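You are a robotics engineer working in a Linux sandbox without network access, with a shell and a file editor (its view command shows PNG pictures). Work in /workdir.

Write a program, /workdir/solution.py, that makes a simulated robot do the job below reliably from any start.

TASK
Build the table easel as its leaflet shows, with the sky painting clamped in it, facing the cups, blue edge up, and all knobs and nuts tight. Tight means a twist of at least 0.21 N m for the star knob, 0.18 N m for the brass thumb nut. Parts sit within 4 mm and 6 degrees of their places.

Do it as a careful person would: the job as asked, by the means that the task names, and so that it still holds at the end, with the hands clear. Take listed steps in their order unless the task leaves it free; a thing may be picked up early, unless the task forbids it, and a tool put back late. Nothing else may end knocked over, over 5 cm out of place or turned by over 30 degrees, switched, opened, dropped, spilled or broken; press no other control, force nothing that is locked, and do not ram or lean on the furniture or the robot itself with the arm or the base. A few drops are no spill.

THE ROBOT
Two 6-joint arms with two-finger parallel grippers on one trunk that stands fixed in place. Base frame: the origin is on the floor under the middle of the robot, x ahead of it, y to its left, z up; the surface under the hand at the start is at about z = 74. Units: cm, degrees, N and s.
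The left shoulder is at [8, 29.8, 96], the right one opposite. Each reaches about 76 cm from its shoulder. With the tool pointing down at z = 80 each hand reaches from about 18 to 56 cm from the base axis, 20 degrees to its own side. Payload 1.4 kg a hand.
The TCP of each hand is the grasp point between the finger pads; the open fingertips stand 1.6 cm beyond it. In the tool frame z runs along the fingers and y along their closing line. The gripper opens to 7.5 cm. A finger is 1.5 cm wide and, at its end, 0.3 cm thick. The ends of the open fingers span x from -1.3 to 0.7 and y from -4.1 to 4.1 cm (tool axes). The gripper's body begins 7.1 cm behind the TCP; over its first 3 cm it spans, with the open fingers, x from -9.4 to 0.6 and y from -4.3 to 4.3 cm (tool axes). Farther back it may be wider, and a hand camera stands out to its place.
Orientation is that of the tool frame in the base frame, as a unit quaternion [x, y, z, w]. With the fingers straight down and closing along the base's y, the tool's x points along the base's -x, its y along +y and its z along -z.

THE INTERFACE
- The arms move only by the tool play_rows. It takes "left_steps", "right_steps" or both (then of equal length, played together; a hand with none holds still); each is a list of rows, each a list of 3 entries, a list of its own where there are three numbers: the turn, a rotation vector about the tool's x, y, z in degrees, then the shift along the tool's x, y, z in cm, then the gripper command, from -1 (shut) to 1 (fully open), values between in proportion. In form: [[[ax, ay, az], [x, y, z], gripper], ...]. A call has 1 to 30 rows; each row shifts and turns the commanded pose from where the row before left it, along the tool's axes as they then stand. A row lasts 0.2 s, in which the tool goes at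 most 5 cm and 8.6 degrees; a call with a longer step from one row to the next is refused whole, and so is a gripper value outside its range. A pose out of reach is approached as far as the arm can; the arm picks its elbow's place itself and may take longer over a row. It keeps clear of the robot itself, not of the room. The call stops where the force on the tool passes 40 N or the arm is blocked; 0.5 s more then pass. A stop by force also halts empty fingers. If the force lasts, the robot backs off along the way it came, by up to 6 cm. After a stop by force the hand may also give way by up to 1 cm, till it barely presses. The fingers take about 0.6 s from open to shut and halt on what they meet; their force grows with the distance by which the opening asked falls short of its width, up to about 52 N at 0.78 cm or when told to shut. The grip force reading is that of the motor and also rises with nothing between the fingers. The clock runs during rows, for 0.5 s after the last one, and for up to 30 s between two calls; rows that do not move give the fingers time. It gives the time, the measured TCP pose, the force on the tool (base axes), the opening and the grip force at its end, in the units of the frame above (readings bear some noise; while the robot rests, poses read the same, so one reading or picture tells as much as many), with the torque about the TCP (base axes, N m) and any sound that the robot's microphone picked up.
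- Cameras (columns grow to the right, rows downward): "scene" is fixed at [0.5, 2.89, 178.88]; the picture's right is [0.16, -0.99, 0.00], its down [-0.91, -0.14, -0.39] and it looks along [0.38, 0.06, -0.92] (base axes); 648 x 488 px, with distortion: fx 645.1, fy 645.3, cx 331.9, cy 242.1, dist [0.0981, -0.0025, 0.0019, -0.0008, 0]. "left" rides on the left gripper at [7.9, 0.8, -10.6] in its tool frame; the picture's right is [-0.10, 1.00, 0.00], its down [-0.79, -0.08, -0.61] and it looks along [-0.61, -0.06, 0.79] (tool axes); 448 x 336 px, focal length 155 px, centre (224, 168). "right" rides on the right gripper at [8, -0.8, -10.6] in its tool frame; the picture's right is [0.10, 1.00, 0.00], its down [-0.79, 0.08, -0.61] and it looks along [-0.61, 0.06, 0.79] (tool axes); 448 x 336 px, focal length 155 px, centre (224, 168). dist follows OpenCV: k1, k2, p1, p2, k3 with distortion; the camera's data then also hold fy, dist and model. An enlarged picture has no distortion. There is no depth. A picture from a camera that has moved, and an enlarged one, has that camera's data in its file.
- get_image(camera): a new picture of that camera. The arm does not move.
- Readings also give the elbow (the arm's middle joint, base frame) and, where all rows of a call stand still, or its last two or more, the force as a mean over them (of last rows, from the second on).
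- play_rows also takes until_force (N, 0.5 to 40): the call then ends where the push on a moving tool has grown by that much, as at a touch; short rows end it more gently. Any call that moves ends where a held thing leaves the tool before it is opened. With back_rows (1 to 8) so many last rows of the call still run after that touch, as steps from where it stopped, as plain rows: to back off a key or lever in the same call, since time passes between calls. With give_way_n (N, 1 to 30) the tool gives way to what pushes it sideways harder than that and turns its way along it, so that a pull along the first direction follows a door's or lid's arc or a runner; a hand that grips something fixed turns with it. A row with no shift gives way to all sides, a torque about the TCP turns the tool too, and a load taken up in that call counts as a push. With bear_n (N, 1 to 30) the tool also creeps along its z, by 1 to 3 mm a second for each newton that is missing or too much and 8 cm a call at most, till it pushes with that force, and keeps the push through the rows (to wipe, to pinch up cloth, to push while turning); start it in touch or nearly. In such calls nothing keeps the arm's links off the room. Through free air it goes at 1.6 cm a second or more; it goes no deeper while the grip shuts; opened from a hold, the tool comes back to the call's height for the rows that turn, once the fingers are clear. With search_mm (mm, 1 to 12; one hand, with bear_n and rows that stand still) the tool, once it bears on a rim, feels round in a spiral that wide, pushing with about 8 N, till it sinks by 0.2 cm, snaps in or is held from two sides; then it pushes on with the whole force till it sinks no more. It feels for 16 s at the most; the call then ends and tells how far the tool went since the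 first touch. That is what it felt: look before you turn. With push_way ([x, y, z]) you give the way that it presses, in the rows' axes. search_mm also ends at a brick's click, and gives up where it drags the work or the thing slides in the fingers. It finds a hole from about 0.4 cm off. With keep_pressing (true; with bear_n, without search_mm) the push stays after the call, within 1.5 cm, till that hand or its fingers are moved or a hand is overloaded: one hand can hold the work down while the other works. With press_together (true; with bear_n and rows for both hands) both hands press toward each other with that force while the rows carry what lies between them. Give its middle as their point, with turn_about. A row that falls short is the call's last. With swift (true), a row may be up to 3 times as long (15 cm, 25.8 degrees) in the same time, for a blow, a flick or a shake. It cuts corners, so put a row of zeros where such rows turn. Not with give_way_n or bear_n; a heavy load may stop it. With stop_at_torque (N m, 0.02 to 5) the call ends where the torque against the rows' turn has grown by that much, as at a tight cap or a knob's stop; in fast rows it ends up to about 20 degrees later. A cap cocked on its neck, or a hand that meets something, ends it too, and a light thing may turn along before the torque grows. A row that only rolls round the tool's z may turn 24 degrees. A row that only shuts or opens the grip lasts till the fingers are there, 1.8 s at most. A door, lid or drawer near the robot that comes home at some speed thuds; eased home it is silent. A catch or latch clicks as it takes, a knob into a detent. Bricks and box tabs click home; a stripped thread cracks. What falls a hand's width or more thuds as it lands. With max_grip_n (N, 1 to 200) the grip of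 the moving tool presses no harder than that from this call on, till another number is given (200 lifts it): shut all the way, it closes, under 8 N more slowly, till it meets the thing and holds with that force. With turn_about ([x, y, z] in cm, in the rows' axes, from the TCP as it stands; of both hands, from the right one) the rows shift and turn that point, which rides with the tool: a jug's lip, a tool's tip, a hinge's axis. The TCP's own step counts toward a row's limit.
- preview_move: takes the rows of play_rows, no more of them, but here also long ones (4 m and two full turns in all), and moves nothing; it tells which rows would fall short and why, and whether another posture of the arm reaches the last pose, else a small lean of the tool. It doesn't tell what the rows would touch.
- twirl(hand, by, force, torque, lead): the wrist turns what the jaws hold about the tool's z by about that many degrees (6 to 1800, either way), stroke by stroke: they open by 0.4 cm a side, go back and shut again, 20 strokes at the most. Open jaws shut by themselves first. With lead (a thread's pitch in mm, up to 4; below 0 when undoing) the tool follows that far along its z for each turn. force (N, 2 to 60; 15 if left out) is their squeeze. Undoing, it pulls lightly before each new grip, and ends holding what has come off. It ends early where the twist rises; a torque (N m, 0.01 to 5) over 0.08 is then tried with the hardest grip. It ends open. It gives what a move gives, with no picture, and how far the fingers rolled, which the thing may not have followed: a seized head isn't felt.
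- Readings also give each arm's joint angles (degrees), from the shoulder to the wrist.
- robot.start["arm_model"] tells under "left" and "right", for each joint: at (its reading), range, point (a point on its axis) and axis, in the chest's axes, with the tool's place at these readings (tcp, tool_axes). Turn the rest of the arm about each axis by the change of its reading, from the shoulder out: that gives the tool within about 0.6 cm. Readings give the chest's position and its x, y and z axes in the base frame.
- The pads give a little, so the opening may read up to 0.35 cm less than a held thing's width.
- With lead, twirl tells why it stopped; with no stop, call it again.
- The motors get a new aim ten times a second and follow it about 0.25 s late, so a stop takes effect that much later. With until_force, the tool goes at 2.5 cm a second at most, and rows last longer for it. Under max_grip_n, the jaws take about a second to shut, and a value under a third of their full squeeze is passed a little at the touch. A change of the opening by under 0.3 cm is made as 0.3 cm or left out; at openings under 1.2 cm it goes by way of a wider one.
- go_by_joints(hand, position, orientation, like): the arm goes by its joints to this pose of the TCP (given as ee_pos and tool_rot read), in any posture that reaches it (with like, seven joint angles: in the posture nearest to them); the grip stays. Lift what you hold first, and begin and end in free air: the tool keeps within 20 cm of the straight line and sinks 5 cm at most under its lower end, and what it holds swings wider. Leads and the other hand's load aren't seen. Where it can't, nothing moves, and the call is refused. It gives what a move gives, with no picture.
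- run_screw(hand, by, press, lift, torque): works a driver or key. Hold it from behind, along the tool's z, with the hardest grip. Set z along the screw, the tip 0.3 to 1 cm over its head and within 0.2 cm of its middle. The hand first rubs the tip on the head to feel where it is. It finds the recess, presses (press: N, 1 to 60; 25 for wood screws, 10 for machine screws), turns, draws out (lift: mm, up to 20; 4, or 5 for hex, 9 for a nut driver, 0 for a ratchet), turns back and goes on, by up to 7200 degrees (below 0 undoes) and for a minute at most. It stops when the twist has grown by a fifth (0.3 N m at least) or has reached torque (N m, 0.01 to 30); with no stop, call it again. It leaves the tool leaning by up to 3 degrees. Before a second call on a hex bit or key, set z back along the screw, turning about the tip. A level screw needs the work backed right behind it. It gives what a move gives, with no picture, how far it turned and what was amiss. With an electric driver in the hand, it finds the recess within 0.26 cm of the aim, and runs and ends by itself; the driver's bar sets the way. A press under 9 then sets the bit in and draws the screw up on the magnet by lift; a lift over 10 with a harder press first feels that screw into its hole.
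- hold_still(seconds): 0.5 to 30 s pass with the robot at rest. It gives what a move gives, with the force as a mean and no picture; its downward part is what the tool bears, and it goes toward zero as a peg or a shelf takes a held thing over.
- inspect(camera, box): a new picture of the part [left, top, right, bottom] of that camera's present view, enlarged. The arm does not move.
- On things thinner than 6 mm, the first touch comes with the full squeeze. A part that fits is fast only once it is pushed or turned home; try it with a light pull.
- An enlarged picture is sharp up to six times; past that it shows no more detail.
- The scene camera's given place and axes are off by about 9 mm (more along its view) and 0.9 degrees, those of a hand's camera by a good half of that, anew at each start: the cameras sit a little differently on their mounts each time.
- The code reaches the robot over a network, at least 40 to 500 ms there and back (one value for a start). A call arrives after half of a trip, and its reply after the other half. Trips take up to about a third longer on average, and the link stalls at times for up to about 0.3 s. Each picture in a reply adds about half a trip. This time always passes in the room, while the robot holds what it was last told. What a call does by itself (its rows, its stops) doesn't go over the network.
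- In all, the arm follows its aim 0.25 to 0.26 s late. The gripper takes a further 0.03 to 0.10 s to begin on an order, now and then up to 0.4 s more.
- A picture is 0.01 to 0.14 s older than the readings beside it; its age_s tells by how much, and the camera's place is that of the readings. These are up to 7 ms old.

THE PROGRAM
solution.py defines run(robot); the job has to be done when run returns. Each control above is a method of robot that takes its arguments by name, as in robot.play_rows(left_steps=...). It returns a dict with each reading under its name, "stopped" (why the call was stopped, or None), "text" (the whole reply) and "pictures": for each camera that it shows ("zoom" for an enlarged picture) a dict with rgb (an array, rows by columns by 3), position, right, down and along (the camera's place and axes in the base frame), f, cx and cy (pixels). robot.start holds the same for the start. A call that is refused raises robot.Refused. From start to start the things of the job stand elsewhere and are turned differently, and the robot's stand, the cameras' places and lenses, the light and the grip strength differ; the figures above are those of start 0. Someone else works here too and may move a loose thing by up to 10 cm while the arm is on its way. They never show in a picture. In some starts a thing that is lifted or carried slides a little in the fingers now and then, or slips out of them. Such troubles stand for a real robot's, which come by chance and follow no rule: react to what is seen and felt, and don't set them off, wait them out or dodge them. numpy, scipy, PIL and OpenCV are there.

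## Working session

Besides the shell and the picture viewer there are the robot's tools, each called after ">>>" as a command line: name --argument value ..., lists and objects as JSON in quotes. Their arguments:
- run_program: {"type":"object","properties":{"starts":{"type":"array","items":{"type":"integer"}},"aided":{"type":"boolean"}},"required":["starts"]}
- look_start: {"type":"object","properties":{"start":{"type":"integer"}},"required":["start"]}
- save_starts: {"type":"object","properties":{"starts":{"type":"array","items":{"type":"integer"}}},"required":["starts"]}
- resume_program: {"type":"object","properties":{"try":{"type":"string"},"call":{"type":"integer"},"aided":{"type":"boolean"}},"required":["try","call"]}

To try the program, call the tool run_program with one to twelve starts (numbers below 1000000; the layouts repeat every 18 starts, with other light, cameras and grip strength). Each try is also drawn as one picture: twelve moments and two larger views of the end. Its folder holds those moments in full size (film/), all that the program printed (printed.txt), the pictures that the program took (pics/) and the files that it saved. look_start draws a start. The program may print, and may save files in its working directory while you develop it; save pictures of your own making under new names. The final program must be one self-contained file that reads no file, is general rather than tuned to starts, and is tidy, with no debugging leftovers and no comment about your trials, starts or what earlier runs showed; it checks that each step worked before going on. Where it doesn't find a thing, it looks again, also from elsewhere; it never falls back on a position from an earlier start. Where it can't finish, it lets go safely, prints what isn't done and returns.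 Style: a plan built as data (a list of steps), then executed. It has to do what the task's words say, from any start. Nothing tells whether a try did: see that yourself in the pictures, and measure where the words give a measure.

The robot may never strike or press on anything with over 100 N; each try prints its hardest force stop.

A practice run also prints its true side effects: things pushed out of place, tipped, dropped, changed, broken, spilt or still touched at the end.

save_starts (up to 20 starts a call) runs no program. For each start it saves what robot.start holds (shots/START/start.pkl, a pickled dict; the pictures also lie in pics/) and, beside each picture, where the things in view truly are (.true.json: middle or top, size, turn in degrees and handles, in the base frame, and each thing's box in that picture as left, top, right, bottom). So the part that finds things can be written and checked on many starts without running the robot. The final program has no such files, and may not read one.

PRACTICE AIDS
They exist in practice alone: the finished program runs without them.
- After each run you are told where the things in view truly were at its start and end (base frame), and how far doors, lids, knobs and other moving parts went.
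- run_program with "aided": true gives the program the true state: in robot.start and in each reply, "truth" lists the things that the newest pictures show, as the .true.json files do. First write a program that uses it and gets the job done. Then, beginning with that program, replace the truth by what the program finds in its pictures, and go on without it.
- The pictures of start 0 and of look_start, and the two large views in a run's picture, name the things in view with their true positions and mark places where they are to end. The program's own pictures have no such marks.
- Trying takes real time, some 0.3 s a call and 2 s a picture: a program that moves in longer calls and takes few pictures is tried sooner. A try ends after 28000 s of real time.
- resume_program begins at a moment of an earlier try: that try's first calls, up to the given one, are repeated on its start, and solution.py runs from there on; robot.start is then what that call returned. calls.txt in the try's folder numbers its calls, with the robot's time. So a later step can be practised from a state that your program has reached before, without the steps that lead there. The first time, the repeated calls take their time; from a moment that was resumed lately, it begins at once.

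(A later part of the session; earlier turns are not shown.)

View /workdir/tmp/m.png

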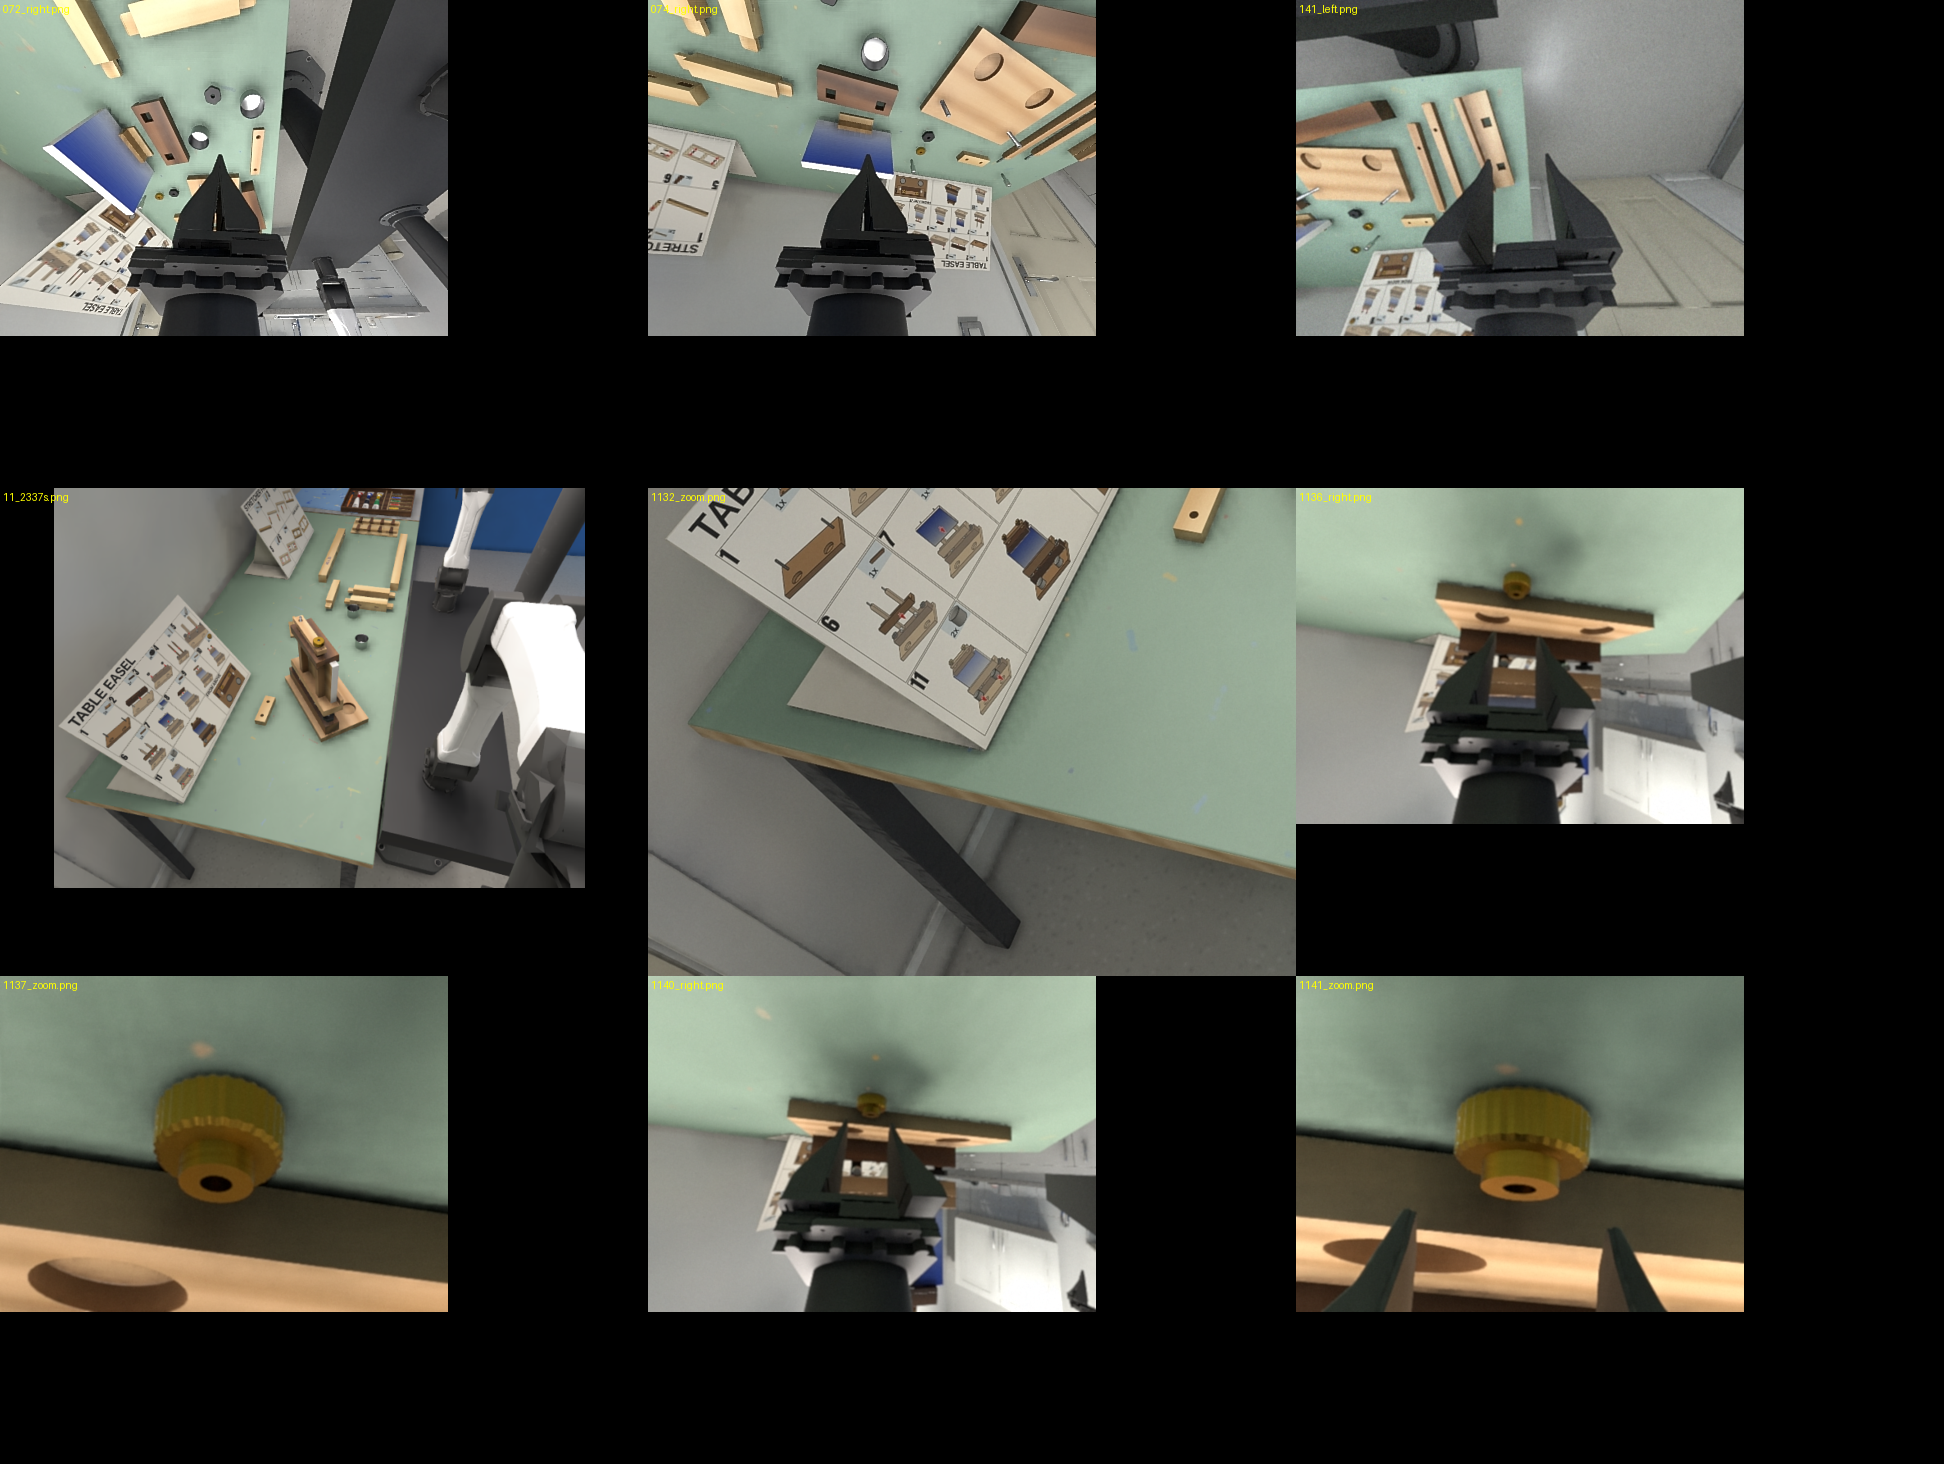

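```bash
cd /workdir && wc -l src/*.py && cat src/l_build.py
```

```text
   156 src/a_geom.py
   142 src/b_shape.py
    88 src/c_parts.py
   225 src/d_view.py
   178 src/e_arm.py
    79 src/f_plan.py
   198 src/g_find.py
   269 src/h_shop.py
   149 src/i_scout.py
   182 src/j_grasp.py
   388 src/k_carry.py
   549 src/l_build.py
    60 src/z_run.py
  2663 total


# ---------------------------------------------------------------- putting the easel together

# A seat: the part's pose in the base's axes, the way out, how far out the part first meets its mate, how far it is
# pushed at the first try, how far out it stays till it is screwed down, and the uprights that it hangs on.
Seat = collections.namedtuple("Seat", "kind pose way depth bite rest posts")
FOOT = BOARD + BEAM - SOCKET
PEG_Y, PEG_Z = STUD_Y + PEG_SHANK - 0.9, FOOT + CROSS_HOLE
LEDGE_Z = PEG_Z + 0.7
CANVAS_Z = LEDGE_Z + LEDGE
CLAMP_Z = CANVAS_Z + 12.3
RAIL_Z = FOOT + POST_TOP
TIP_Z = FOOT + POST_TIP
SEATS = {"foot beam": Seat("beam", shift(0, STUD_Y, BOARD), Z, STUD_TOP - BOARD, 0.8, 0, ()),
         "ledge": Seat("ledge", shift(0, STUD_Y - LEDGE_Y, LEDGE_Z), Z, TIP_Z - LEDGE_Z, 3.6, 0, (-1, 1)),
         "painting": Seat("painting", shift(0, STUD_Y - 1.85, CANVAS_Z), Z, 1.8, 0.8, 0, (-1, 1)),
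         "top clamp": Seat("clamp", shift(0, STUD_Y - CLAMP_Y, CLAMP_Z), Z, TIP_Z - CLAMP_Z, 4.0, 0, (-1, 1)),
         "head rail": Seat("rail", shift(0, STUD_Y, RAIL_Z), Z, TIP_Z - RAIL_Z, 0.8, 0, (-1, 1))}
for hand, sign in (("left", -1), ("right", 1)):
    SEATS |= {hand + " knob": Seat("knob", shift(sign * STUD_X, STUD_Y, BOARD + BEAM), Z, STUD_TOP - BOARD - BEAM, 0.95, 0.75, ()),
              hand + " upright": Seat("upright", shift(sign * POST_X, STUD_Y, FOOT), Z, SOCKET, 0.8, 0, ()),
              hand + " peg": Seat("peg", shift(sign * POST_X, PEG_Y, PEG_Z) @ turn(X, 90), -Y, PEG_SHANK, 0.8, 0, (sign,)),
              hand + " nut": Seat("nut", shift(sign * POST_X, STUD_Y, RAIL_Z + 1.2), Z, TIP_Z - RAIL_Z - 1.08, 0.72, 0.6, (sign,)),
              hand + " cup": Seat("cup", shift(sign * WELL_X, WELL_Y, BOARD - WELL_DEPTH), Z, WELL_DEPTH, 0.8, 0, ())}
POSTS = {-1: "left upright", 1: "right upright"}
# Where to try for the way in, toward the shoulder and sideways.
TRIALS = np.array([(0, 0), (0.1, 0), (0, 0), (0.03, 0.1), (0.03, -0.1), (-0.1, 0), (0.14, 0.1), (0.14, -0.1), (0.2, 0),
                   (-0.08, 0.12), (-0.08, -0.12), (0, 0.2), (0, -0.2), (-0.2, 0)])
MOUTH = {"knob": 3.0, "nut": 2.5, "peg": 2.5, "upright": 3.0, "cup": 3.5}
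WIGGLES = {"peg": (0.25, 0.15, 0), "upright": (0.05, 0.05, 1.5)}
SINKS = {"upright": 2.0}
SHORT = {"upright": 0.18, "nut": 0.22, "cup": 0.08}
STRETCH = {"nut": (2, 1)}
STANDOFF = collections.defaultdict(lambda: np.zeros(3), painting=-2.5 * Y)
WATCHED = ("upright", "peg", "cup", "nut")
PLAIN = {"nut": 0.65, "knob": 0.52}
PRESS = {"ledge": [(x, -2.3, 3.97) for x in (0, -3, 3)], "clamp": [(0, CLAMP_Y, 2.3)], "cup": [apply(T, (2.1, 0, 3.4)) for T in ROUND[::2]]}
HOPELESS = 80.0
TWIST = {"knob": 0.27, "nut": 0.25}
SWAYING = ("upright", "peg", "ledge", "painting", "clamp", "rail", "nut")
# Where a finger can push the board, and which way.
EDGES = ([(np.array([x, 7.25 * k, 0]), -k * Y) for x in (-11, -6, 0, 6, 11) for k in (-1, 1)]
         + [(np.array([12.5 * k, y, 0]), -k * X) for y in (-6, -2, 2) for k in (-1, 1)])


def pushed(edge, move):
    """How the board shifts and turns when a finger moves this point of its edge."""
    lever = np.cross(Z, edge)
    angle = lever @ move / (8.4 ** 2 + lever @ lever)
    return shift(*(move - angle * lever)) @ turn(Z, math.degrees(angle))


def along(seat, far):
    """How far a part may be off along its way into the seat."""
    return far * np.r_[0, 0, 0, seat.way][:, None]


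def way_in(seat, base):
    """The offsets through which a part comes to its seat."""
    outs = np.outer(np.linspace(seat.depth + 1.2, seat.rest, 3 + int(seat.depth / 5)), seat.way)
    outs[0] += STANDOFF[seat.kind]
    return np.array([shift(*(base[:3, :3] @ out)) for out in outs])


class Builder(Carrier):
    """Sets the parts into their seats."""

    def __init__(self, robot):
        super().__init__(robot)
        self.seated = {}

    def site(self, seat, out=0.0):
        """Where the seat's part belongs when it is this far out of its seat, going by how its bearers truly stand."""
        T = shift(*(seat.way * out)) @ seat.pose
        if seat.kind == "upright":
            return self.base.T @ shift(*(self.seated["foot beam"].local - SEATS["foot beam"].pose)[:2, 3]) @ T
        height = min(T[2, 3] - FOOT, POST_TIP)
        posts = [(k, self.seated[POSTS[k]]) for k in seat.posts if POSTS[k] in self.seated]
        if posts:
            off = np.array([apply(post.local, (0, 0, height)) - (k * POST_X, STUD_Y, FOOT + height) for k, post in posts])
            yaw = math.degrees((off[1, 1] - off[0, 1]) / (2 * POST_X)) if len(off) == 2 else wrap(heading(posts[0][1].local), 180)
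            T = shift(*off.mean(0)) @ turn(Z, yaw, (np.mean(seat.posts) * POST_X, STUD_Y, 0)) @ T
        return self.base.T @ T

    def out_of(self, seat, part):
        return float((inv(self.base.T)[:3, :3] @ (part.T - self.site(seat))[:3, 3]) @ seat.way)

    def puts(self, seat, obstacles):
        return options(self.arms, seat.kind, self.site(seat), way_in(seat, self.base.T), obstacles)

    def fallen(self, part):
        if part not in self.seated.values():
            return super().fallen(part)
        part.attach(self.base)
        raise Trouble("the fingers slid off the %s" % part.kind)

    def look(self, *where, **how):
        views = super().look(*where, **how)
        for name in POSTS.values():
            if name in self.seated:
                self.seek(views, self.seated[name], play((1.5, 1.5, 0)), least=0.65)
        return views

    def jolt(self, size=1.0):
        """The easel may have slid, and its uprights swayed with all that they bear, under a touch."""
        self.doubt.widen(self.base, size * LYING * (1.5, 0.4, 0.4))
        sway, size = {}, min(size, 1)
        for thing in self.seated.values():
            if thing.kind in SWAYING:
                height, post = thing.local[2, 3] - FOOT, thing.kind == "upright"
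                sway[thing] = size * math.radians(0.7) * np.array([(1, 0), (0, post), (0, 0), (0, height), (-height, 0), (0, 0)])
                own = play((0.5, 0.5, 0.3)) * (0.3 if "top clamp" in self.seated else 1) if post else play((0.6, 0.3, 0.2), 0.03)
                self.doubt.widen(thing, size * own)
        self.doubt.widen_together(sway)

    # -- making room

    def fitting(self, seats):
        """For each seat, the tool poses of each grasp (in the base's axes) with which the hand has room on the easel."""
        ghosts, fits = self.ghosts(self.base, np.eye(4)), []
        for seat in seats:
            handling, fit = HANDLING[seat.kind], {}
            for held in handling.grasps:
                points, pad = self.arms[0].outline(held.opening)
                runs = way_in(seat, np.eye(4)) @ seat.pose @ handling.turns[:, None] @ held.pose
                fit[held] = runs[[clearance(np.vstack([apply(T, points) for T in run]), ghosts, np.tile(pad, len(run)), -0.6) > 0
                                  for run in runs]][:, [0, -1]]
            fits.append({held: runs for held, runs in fit.items() if len(runs)})
            ghosts.append(ghost(seat.kind, seat.pose))
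        return fits

    def leeway(self, seat, T, keys):
        """What these holds cost at the seat if the easel gets turned a little from T."""
        return sum(min([15] + [best_turn(*key, seat.kind, askew @ seat.pose, way_in(seat, askew), []).cost for key in keys])
                   for askew in (T @ turn(Z, -4), T @ turn(Z, 4)))

    def plan_place(self, seats, stuck):
        """The pick and put that stand the easel best for the work that is left, and the puts of the loose parts in the way there."""
        parts = {kind: iter(self.loose(kind)) for kind in HANDLING}
        parts = [next(parts[seat.kind]) for seat in seats]
        picks = [self.picks(part, parts + self.fixtures) for part in parts]
        here, holds = self.base.T, self.picks(self.base, self.fixed_things())
        shut_in = [part for part in parts if not self.picks(part, self.fixed_things())]
        spots = np.array([on_table(x, y, yaw) for x in range(32, 45, 2) for y in range(-8, 27, 2) for yaw in range(-130, -49, 10)])
        spots = np.r_[[here], spots[self.free_spots(self.base, spots, self.fixtures, 1.5)]]
        crowd = np.array([~self.free_spots(self.base, spots, [part], 1.5) for part in parts]).T & (np.arange(len(spots)) > 0)[:, None]
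        moves = 5 + crowd @ [RELAY[part.kind] + 30 * (not found) for part, found in zip(parts, picks)]
        totals = moves + 2 * np.min([np.full(len(spots), np.inf)] + [ease(*key, "base", spots, LIFT)[:, 0] for key in holds], 0)
        totals[0] = moves[0] = 0
        awkward = 1.5 * np.maximum(0, spots[:, 0, 3] - 41) + 10 * np.maximum(0, -spots[:, 0, 0] - 0.2)
        totals, moves = totals + awkward, moves + awkward

        def fetching(seat, key, found, ghosts=()):
            free = key in found and (not ghosts or found[key].room(ghosts) > 0.5)
            handed_over = seat.kind in ("ledge", "upright") and not any(arm is key[0] for arm, _ in found)
            return key[1].cost + min(found[key].cost if free else math.inf, RELAY[seat.kind] + 20 * handed_over)

        for seat, found, fit in zip(seats, picks, self.fitting(seats)):
            costs = [fetching(seat, (arm, held), found) + strain(arm, spots[:, None, None] @ runs).min(1)
                     for arm in self.arms for held, runs in fit.items()]
            totals += np.min([np.full(len(spots), HOPELESS)] + costs, 0)
        best = (math.inf, (None, None), {})
        for _ in range(25):
            k = totals.argmin()
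            if totals[k] > best[0] - 3:
                break
            ghosts, wishes = self.ghosts(self.base, spots[k]), {}
            cut_off = [bool(k and found) and all(option.room(ghosts) < 0.5 for option in found.values()) for found in picks]
            blockers = list(itertools.compress(parts, crowd[k] | cut_off))
            others = [part for part in parts if part not in blockers]
            cost, *move = best_pair(holds, options(self.arms, "base", spots[k], LIFT, others + self.fixtures)) if k else (0, None, None)
            cost += moves[k] + sum(20 * (part in shut_in) + HOPELESS * (part in stuck) for part in blockers)
            for seat, part, found in zip(seats, parts, picks):
                if cost < best[0]:
                    others = [other for other in others if other is not part]
                    puts = options(self.arms, seat.kind, spots[k] @ seat.pose, way_in(seat, spots[k]), others + ghosts + self.fixtures)
                    cost += min([HOPELESS] + [put.cost + fetching(seat, key, found, ghosts) for key, put in puts.items()])
                    cost += 0.7 * self.leeway(seat, spots[k], puts) if seat.kind == "ledge" else 0
                    ghosts.append(ghost(seat.kind, spots[k] @ seat.pose))
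                    wishes[part] = puts
            note("place", fmt(spots[k]), round(totals[k], 1), round(cost, 1), [part.kind for part in blockers])
            if cost < best[0] and all(part in shut_in or self.plan_stow(part, move, spots[k], ghosts=ghosts[:-len(seats)])[0]
                                      for part in blockers):
                best = (cost, move, {part: wishes[part] for part in blockers})
            totals[np.r_[k == 0, np.abs(spots[1:] - spots[k])[:, :2].max(1) @ (10, 0, 0, 1) < 3]] = np.inf
        return best[1:]

    def gather(self):
        """Bring the parts that lie under the stand or too far off to where a hand can take them."""
        self.empty_hands()
        for part in self.parts:
            for _ in range(8):
                spare = 0.7 * X * (part.T[0, 3] > MIDWAY and not is_small(part))
                if part.parent or self.picks_after(part, spare, self.fixtures) or not self.free_up(part):
                    break

    def face_easel(self, names):
        """Stand the easel where the hands can get at these seats."""
        self.empty_hands()
        stuck = []
        for last in (False, False, False, True):
            move, blockers = self.plan_place([SEATS[name] for name in names], stuck)
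            shut_in = [part for part in blockers if part not in stuck and not self.picks(part, self.fixed_things())]
            if last or not shut_in:
                break
            if not self.free_up(shut_in[0], True):
                stuck.append(shut_in[0])
        for part, puts in blockers.items():
            pick, put = self.plan_stow(part, move, move[1].pose, puts, self.ghosts(self.base, move[1].pose))
            if pick:
                self.shift_part(part, pick, put)
            elif not self.free_spots(self.base, move[1].pose[None], [part], 0.5)[0]:
                raise Trouble("the %s can't be moved out of the easel's way" % part.kind)
        if move[0]:
            self.shift_part(self.base, *move)

    def edge_easel(self, part, seat, direct):
        """Push the easel by its board with a fingertip, so that the part can get to the seat, directly if asked; tells whether it did."""
        others, plans = self.fixed_things([self.base]), []
        for (edge, way), far in itertools.product(EDGES, (1.5, 3.0, 4.5)):
            T = self.base.T @ pushed(edge, far * way)
            if self.free_spots(self.base, T[None], others, 0.5)[0]:
                then = [body for body in others if part not in body.chain()] + self.ghosts(self.base, T)
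                picks = self.picks(part, then)
                puts = picks and options(self.arms, seat.kind, T @ inv(self.base.T) @ self.site(seat), way_in(seat, T), then)
                cost = min([best_pair(picks, puts)[0]] + [RELAY[seat.kind] + put.cost for put in puts.values() if not direct])
                if cost < math.inf:
                    plans.append((cost + 1.5 * far, edge, way, far, T))
        for _, edge, way, far, T in sorted(plans, key=lambda plan: plan[0]):
            point, move = apply(self.base.T, edge - 1.1 * way + 1.2 * Z), self.base.T[:3, :3] @ way * (far + 1.0)
            riders = [body for body in self.ghosts(self.base, T) if body.kind != "base"]
            touch = best_touch(self.arms, [point], Z, [0 * move, move], others + riders, self.base, 0.1)
            if touch:
                self.touch(self.base, touch, Z, [0 * move, move])
                self.base.local = T
                self.jolt(3)
                self.look(touch.arm, None, self.base)
                return True
        return False

    def lay_ready(self, names):
        """Lay out afresh those parts that could not go straight from where they lie into these seats."""
        self.empty_hands()
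        parts, ghosts, used, spared = {kind: iter(self.loose(kind)) for kind in HANDLING}, [], [], []
        for seat in (SEATS[name] for name in names):
< truncated lines 262-298 >
...)):
                break
        raise Trouble("no hand can bring the %s to its seat" % seat.kind)

    def bring_on(self, part, seat, puts):
        """Do something for a part that can't go straight from where it is to the seat; tells whether it did."""
        now = self.fixed_things()
        picks = self.picks(part, now)
        idle = {arm for arm, _ in puts} - {arm for arm, _ in picks}
        for wish, margin in itertools.product((puts, any_hold(idle, part.kind)), MARGINS):
            _, pick, put = self.plan_relay(part, wish, now, now, margin=margin)
            if pick:
                self.shift_part(part, pick, put)
                return True
        return (puts and not picks and self.free_up(part)
                or self.make_way(part, lambda others: best_pair(self.picks(part, others), self.puts(seat, others))[1:], None)
                or not puts and self.make_way(part, lambda others: self.puts(seat, others).values(), None)
                or self.edge_easel(part, seat, picks and puts))

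    # -- fitting

    def insert(self, arm, seat, spin):
        """Bring the held part to its seat, find the way in and push it on till it may be let go."""
        part, wiggle = arm.load, WIGGLES.get(seat.kind)

        def goal(out):
            return self.site(seat, out) @ shift(*trial) @ spin @ turn(Y, tilt)

        def look(jolt=0.0):
            self.jolt(jolt)
            self.doubt.widen(part, jolt * play((0, 6 if seat.kind == "cup" else 1, 0), 0.02))
            mouth = box_corners(*both(MOUTH.get(seat.kind, 4.0), self.site(seat, seat.depth)[:3, 3]))
            near = seat.kind in MOUTH and self.other(arm).watching
            self.look(arm, mouth if seat.kind in MOUTH else None, self.base, afar=mouth if near else np.r_[mouth, reach_of(part, 1.5)])
            note("seen", round(self.out_of(seat, part), 2), fmt(inv(goal(0)) @ part.T), fmt(self.base.T))
            return self.out_of(seat, part)

        def enter():
            self.close_in(arm, lambda: goal(seat.depth + 0.35) @ inv(part.local), look, 0.1)
            self.feed(arm, goal, seat.depth + 0.35, inside, *((26, wiggle) if wiggle else (10 + int(3 * seat.bite),)))
            note("entry", trial, inside, self.out_of(seat, part), fmt(inv(goal(0)) @ part.T))
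            deep = look(1.0) < max(inside, seat.rest) + (0.45 if wiggle else 0.3)
            return deep and np.linalg.norm((inv(self.site(seat)) @ part.T)[:2, 3]) < (0.55 if is_small(part) else 0.8)

        def back_out(far):
            far = max(0, seat.depth + far - self.out_of(seat, part))
            self.glide(arm, shift(*(self.base.T[:3, :3] @ seat.way * far)) @ arm.tool.T, 0.6)

        trial, tilt, inside = TRIALS[0], 0.0, seat.depth - seat.bite
        # The wrist is soft: what it sets on a rim slides away from the shoulder, so some parts are aimed a little short.
        x, y = unit(apply(inv(self.site(seat)), shoulder(arm.side))[:2])
        trials = (TRIALS * STRETCH.get(seat.kind, 1) + (SHORT.get(seat.kind, 0), 0)) @ [(x, y), (-y, x)]
        self.park(self.other(arm))
        self.travel(arm, shift(*(self.base.T[:3, :3] @ STANDOFF[seat.kind])) @ goal(seat.depth + 1.2) @ inv(part.local))
        if seat.kind in WATCHED:
            self.watch(arm, self.site(seat, seat.depth)[:3, 3])
        look(0.3)
        try:
            if gap_between(part.T, goal(seat.depth + 1.2))[0] > 0.6:
                self.close_in(arm, lambda: goal(seat.depth + 1.2) @ inv(part.local), look, 0.3, 1)
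            for trial in trials[:2 if seat.kind == "cup" else None]:
                if enter():
                    break
                back_out(0.6)
                if not self.other(arm).watching:
                    self.watch(arm, self.site(seat, seat.depth)[:3, 3])
            else:
                raise Trouble("the %s does not go in" % part.kind)
        except Trouble:
            if arm.load:
                back_out(1.5)
            raise
        trial, out, stalls = TRIALS[0], self.out_of(seat, part), 0
        seen, last = out, SINKS.get(seat.kind, seat.rest)
        while out > last + 0.2 and stalls < {"peg": 8, "ledge": 5}.get(seat.kind, 3):
            stop = out - 1.3 if out > last + 1.6 else last - 0.2
            self.feed(arm, goal, out, stop, *((24, np.multiply(0.7, wiggle)) if wiggle else (8,)))
            note("down", round(stop, 2), fmt(inv(goal(0)) @ part.T))
            stalled = self.out_of(seat, part) > max(stop, last) + 0.45
            out, stalls = stop, stalls + (stalled or stop < last)
            if stalled and seat.kind == "ledge":
                # Pushed at one end, it binds on the uprights like a drawer; that end has to lag behind.
                tilt = -0.11 * arm.grasp.pose[0, 3]
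                self.feed(arm, goal, stop, self.out_of(seat, part) + 0.7, 8)
            if stalled or stop < last or stop < seen - 5 or seat.kind == "peg":
                out = look(0.5)
                spent, seen = seat.kind == "peg" and seen - 0.04 < out < 0.45, out
                if stop < last and (spent or out < last + {"peg": 0.2, "clamp": 0.95, "upright": 0.5}.get(seat.kind, 0.35)):
                    break

    def mount(self, name):
        """Fetch a part and leave it in the named seat."""
        seat = SEATS[name]
        if name not in self.seated:
            put = self.fetch(seat)
            arm, part = put.arm, put.arm.load
            spin = min(HANDLING[seat.kind].turns, key=lambda T: gap_between(self.site(seat) @ T, put.pose)[1])
            try:
                self.insert(arm, seat, spin)
            except Lost as lost:
                if lost.body is not part or np.linalg.norm((part.T - self.site(seat))[:2, 3]) > 1:
                    raise
                # It has slipped right over its seat, so it may have dropped home.
                arm.load = part
                part.place(self.site(seat, seat.rest))
            except Trouble:
                self.misses[part, (arm, arm.taken_by)] += 1
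                raise
            if seat.kind == "upright":
                self.release(arm, self.base, self.site(seat) @ spin, play(1, 0.03))
            else:
                tilts = (4, 4, 0) if seat.kind == "cup" else (1.2, 0.5, 0.5)
                out = self.out_of(seat, part)
                out = seat.rest if out > 1.5 and seat.kind in ("ledge", "clamp") else out
                self.release(arm, self.base, self.site(seat, out) @ spin, play(tilts, (0.08, 0.08, 0.2)))
            self.jolt(0.5)
            self.seated[name] = part
            self.withdraw(arm)
            self.verify(arm, name)
            if seat.kind == "upright" and not self.bottomed(arm, part):
                self.poke(part, [(0, 0, POST_TIP)], Z, 0.15)
        self.snug(seat, self.seated[name])

    def verify(self, arm, name):
        """See that a part is in its seat, at need from a second side too; if it is not, it counts as loose again."""
        part = self.seated[name]
        for again in (False, True):
            if again:
                part.place(self.site(SEATS[name], SEATS[name].rest))
                self.doubt.widen(part, play(2, 0.2))
                self.watch(arm, part.T[:3, 3])
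            views = self.look(arm, close_up(part), self.base, afar=reach_of(part, 3))
            self.seek(views, part, along(SEATS[name], 0.5), True)
            note("seated", name, fmt(inv(self.site(SEATS[name])) @ part.T), self.confirmed(views, part), self.confirmed(views, part, True), truths(self, part.kind))
            if self.confirmed(views, part, not is_small(part)) > PLAIN.get(part.kind, 0.45) - 0.07 * again:
                return
        del self.seated[name]
        raise Lost(self.fallen(part))

    def bottomed(self, arm, post):
        """Whether an upright's cross hole shows where it is when the foot stands on the socket's bottom."""
        hole = Body("hole", CROSS_RINGS, np.eye(4), post)
        share = self.supports([self.shoot(arm, reach_of(hole, 2))], [hole])[hole]
        note("hole", share)
        return share[0] > 0.35

    def poke(self, part, points, side, far):
        """Push a part on the easel at one of these points from the given side of the base; returns the arm that did it."""
        normal = self.base.T[:3, :3] @ side
        touch = best_touch(self.arms, apply(part.T, points), normal, [-far * normal], self.fixed_things([part]), part)
        if touch is None:
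            raise Trouble("no finger can get at the %s" % part.kind)
        self.touch(part, touch, normal, [-far * normal])
        return touch.arm

    def take_as_home(self, views, seat, part):
        """Take a part that has been pushed to be at the bottom of its seat, unless the views speak against that."""
        before, T = self.confirmed(views, part, True), part.T
        part.place(shift(*(self.base.T[:3, :3] @ seat.way * (seat.rest - self.out_of(seat, part)))) @ T)
        if self.confirmed(views, part, True) < before - 0.05:
            part.place(T)

    def snug(self, seat, part):
        """See that a part which has been let go sits at the bottom of its seat, and coax it there if it doesn't."""
        points = np.array(PRESS.get(seat.kind, [(0, 0, part.shape.corners[:, 2].max())]))
        for trial in range(6):
            proud = (apply(inv(self.site(seat, seat.rest)) @ part.T, points) - points)[:, 2]
            if proud.max() < 0.27 + 0.025 * trial:
                return
            if seat.kind == "clamp" and trial % 3 != 2:
                arm = self.poke(self.seated["painting"], [(x, -0.9, z) for z in (9.5, 8) for x in (0, -4, 4)], -Y, 0.9 + 0.15 * trial)
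            else:
                arm = self.poke(part, points[proud > 0.8 * proud.max()], seat.way, proud.max() + 0.15)
            self.doubt.widen(part, np.c_[along(seat, 0.3), play((4, 4, 0)) * (seat.kind == "cup")])
            self.jolt()
            if trial % 3 == 1:
                self.watch(arm, part.T[:3, 3])
            views = self.look(arm, close_up(part), self.base, afar=reach_of(part, 3) if self.other(arm).watching else None)
            self.seek(views, part, along(seat, 0.5), True)
            if trial and proud.max() < 0.8:
                self.take_as_home(views, seat, part)
            note("snug", round(self.out_of(seat, part), 2), truths(self, seat.kind))
        raise Trouble("the %s does not sit in its place" % part.kind)

    # -- screwing down

    def best_stroke(self, seat, part):
        """The arm, grasp and range of turn that serve best for turning a knob or nut on its stud."""
        best, obstacles, angles = (0, None), self.fixed_things([part]), np.arange(0, 360, 10)
        for arm, held in itertools.product(self.arms, HANDLING[part.kind].grasps):
            tools = np.array([[self.site(seat, out) @ turn(Z, angle) @ held.pose for out in (seat.rest + 2.2, 0.1)] for angle in angles])
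            free = np.isfinite(strain(arm, tools))
            for k in np.flatnonzero(free):
                qs = np.array([arm.joints_for(T, 1) for T in tools[k]])
                free[k] = np.all(slack(qs) > (2, 7)) and arm.room(qs, held.opening, obstacles) > 0.1
            for first in range(len(angles)):
                n = len(list(itertools.takewhile(bool, np.roll(free, -first))))
                span = min(10 * (n - 1), 170)
                worth = span / (1 + 0.15 * held.cost) + n / 10
                if span >= 30 and worth > best[0]:
                    middle = angles[first] + 5 * (n - 1)
                    best = (worth, (arm, held, middle + span / 2, middle - span / 2))
        if best[1] is None:
            raise Trouble("no hand can turn the %s" % part.kind)
        return best[1]

    def swing(self, arm, seat, G, outs, angles, degrees, **options):
        """Swing the tool, which is at G in a part's axes, about the seat's stud; tells whether it was stopped."""
        steps = np.linspace(0, 1, 2 + int(abs(angles[1] - angles[0]) / 10))
        aims = [self.reading_for(arm, self.site(seat, np.interp(s, (0, 0.15, 1), outs)) @ turn(Z, np.interp(s, (0, 1), angles)) @ G)
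                for s in steps]
        return self.play(arm, paced([arm.aim] + aims, 3.0, degrees), swift=degrees > 8, **options)

    def tighten(self, name):
        """Screw a knob or nut down, stroke by stroke, till the twist has stopped the hand twice running."""
        self.mount(name)
        seat, part = SEATS[name], self.seated[name]
        arm, held, start, end = self.best_stroke(seat, part)
        note("stroke", arm.side, fmt(held.pose), start, end)

        def ready(up=0.0):
            return self.site(seat, self.out_of(seat, part) + up) @ turn(Z, start) @ held.pose

        self.spread(arm, held.opening)
        self.travel(arm, ready(2.0))
        self.look(arm, reach_of(part, 2), self.base)
        self.close_in(arm, ready, lambda: self.look(arm, reach_of(part, 3), self.base, False), 0.15, 1)
        stops, turned = 0, 0.0
        for _ in range(int(3600 / (start - end)) + 6):
            out, before = self.out_of(seat, part), heading(self.base.T)
            near = out < 0.2 or turned > 1650
            try:
                self.clasp(arm, part, held)
            except Trouble:
                self.verify(arm, name)
                raise
            press, drop = (0.3 if near else 0.0), (start - end) / 3200
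            stopped = self.swing(arm, seat, held.pose, (out, out - press, out - press - drop), (start, end),
                                 3.0 if stops else 5.0 if near else 13.0, stop_at_torque=TWIST[seat.kind] + 0.1 * (not near))
            reached = end + wrap(heading(inv(self.site(seat)) @ part.T) - end - 120) + 120
            turned += start - reached
            out = max(0.0, out - (start - reached) / 3200)
            self.release(arm, self.base, self.site(seat, out), play(0, (0.02, 0.02, 0.06)))
            self.jolt(0.4)
            self.swing(arm, seat, held.pose, (out, out, out), (reached, start), 18.0)
            self.look(arm, reach_of(part, 3), self.base, False)
            dragged = wrap(before - heading(self.base.T))
            note("turned", round(turned), round(start - reached), "out %.2f" % self.out_of(seat, part), "dragged %.1f" % dragged,
                 stopped and stopped[:70], fmt(inv(ready()) @ arm.tool.T), fmt(self.base.T))
            low = self.out_of(seat, part) < 0.25
            if low and (dragged > 5 or stopped and stops and start - reached < 35):
                note("tight", name, truths(self, seat.kind))
                return self.withdraw(arm)
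            stops = stops + 1 if stopped and low else 0
            if gap_between(arm.tool.T, ready())[0] > 0.15:
                self.settle(arm, ready(), close=0.15)
        self.withdraw(arm)
        raise Trouble("the %s does not get tight" % name)

    # -- ending

    def stand_clear(self):
        """Put down whatever is still held, and take the hands away."""
        self.empty_hands()
        for arm in self.arms:
            self.draw_off(arm, arm.gap)
            self.park(arm)
```

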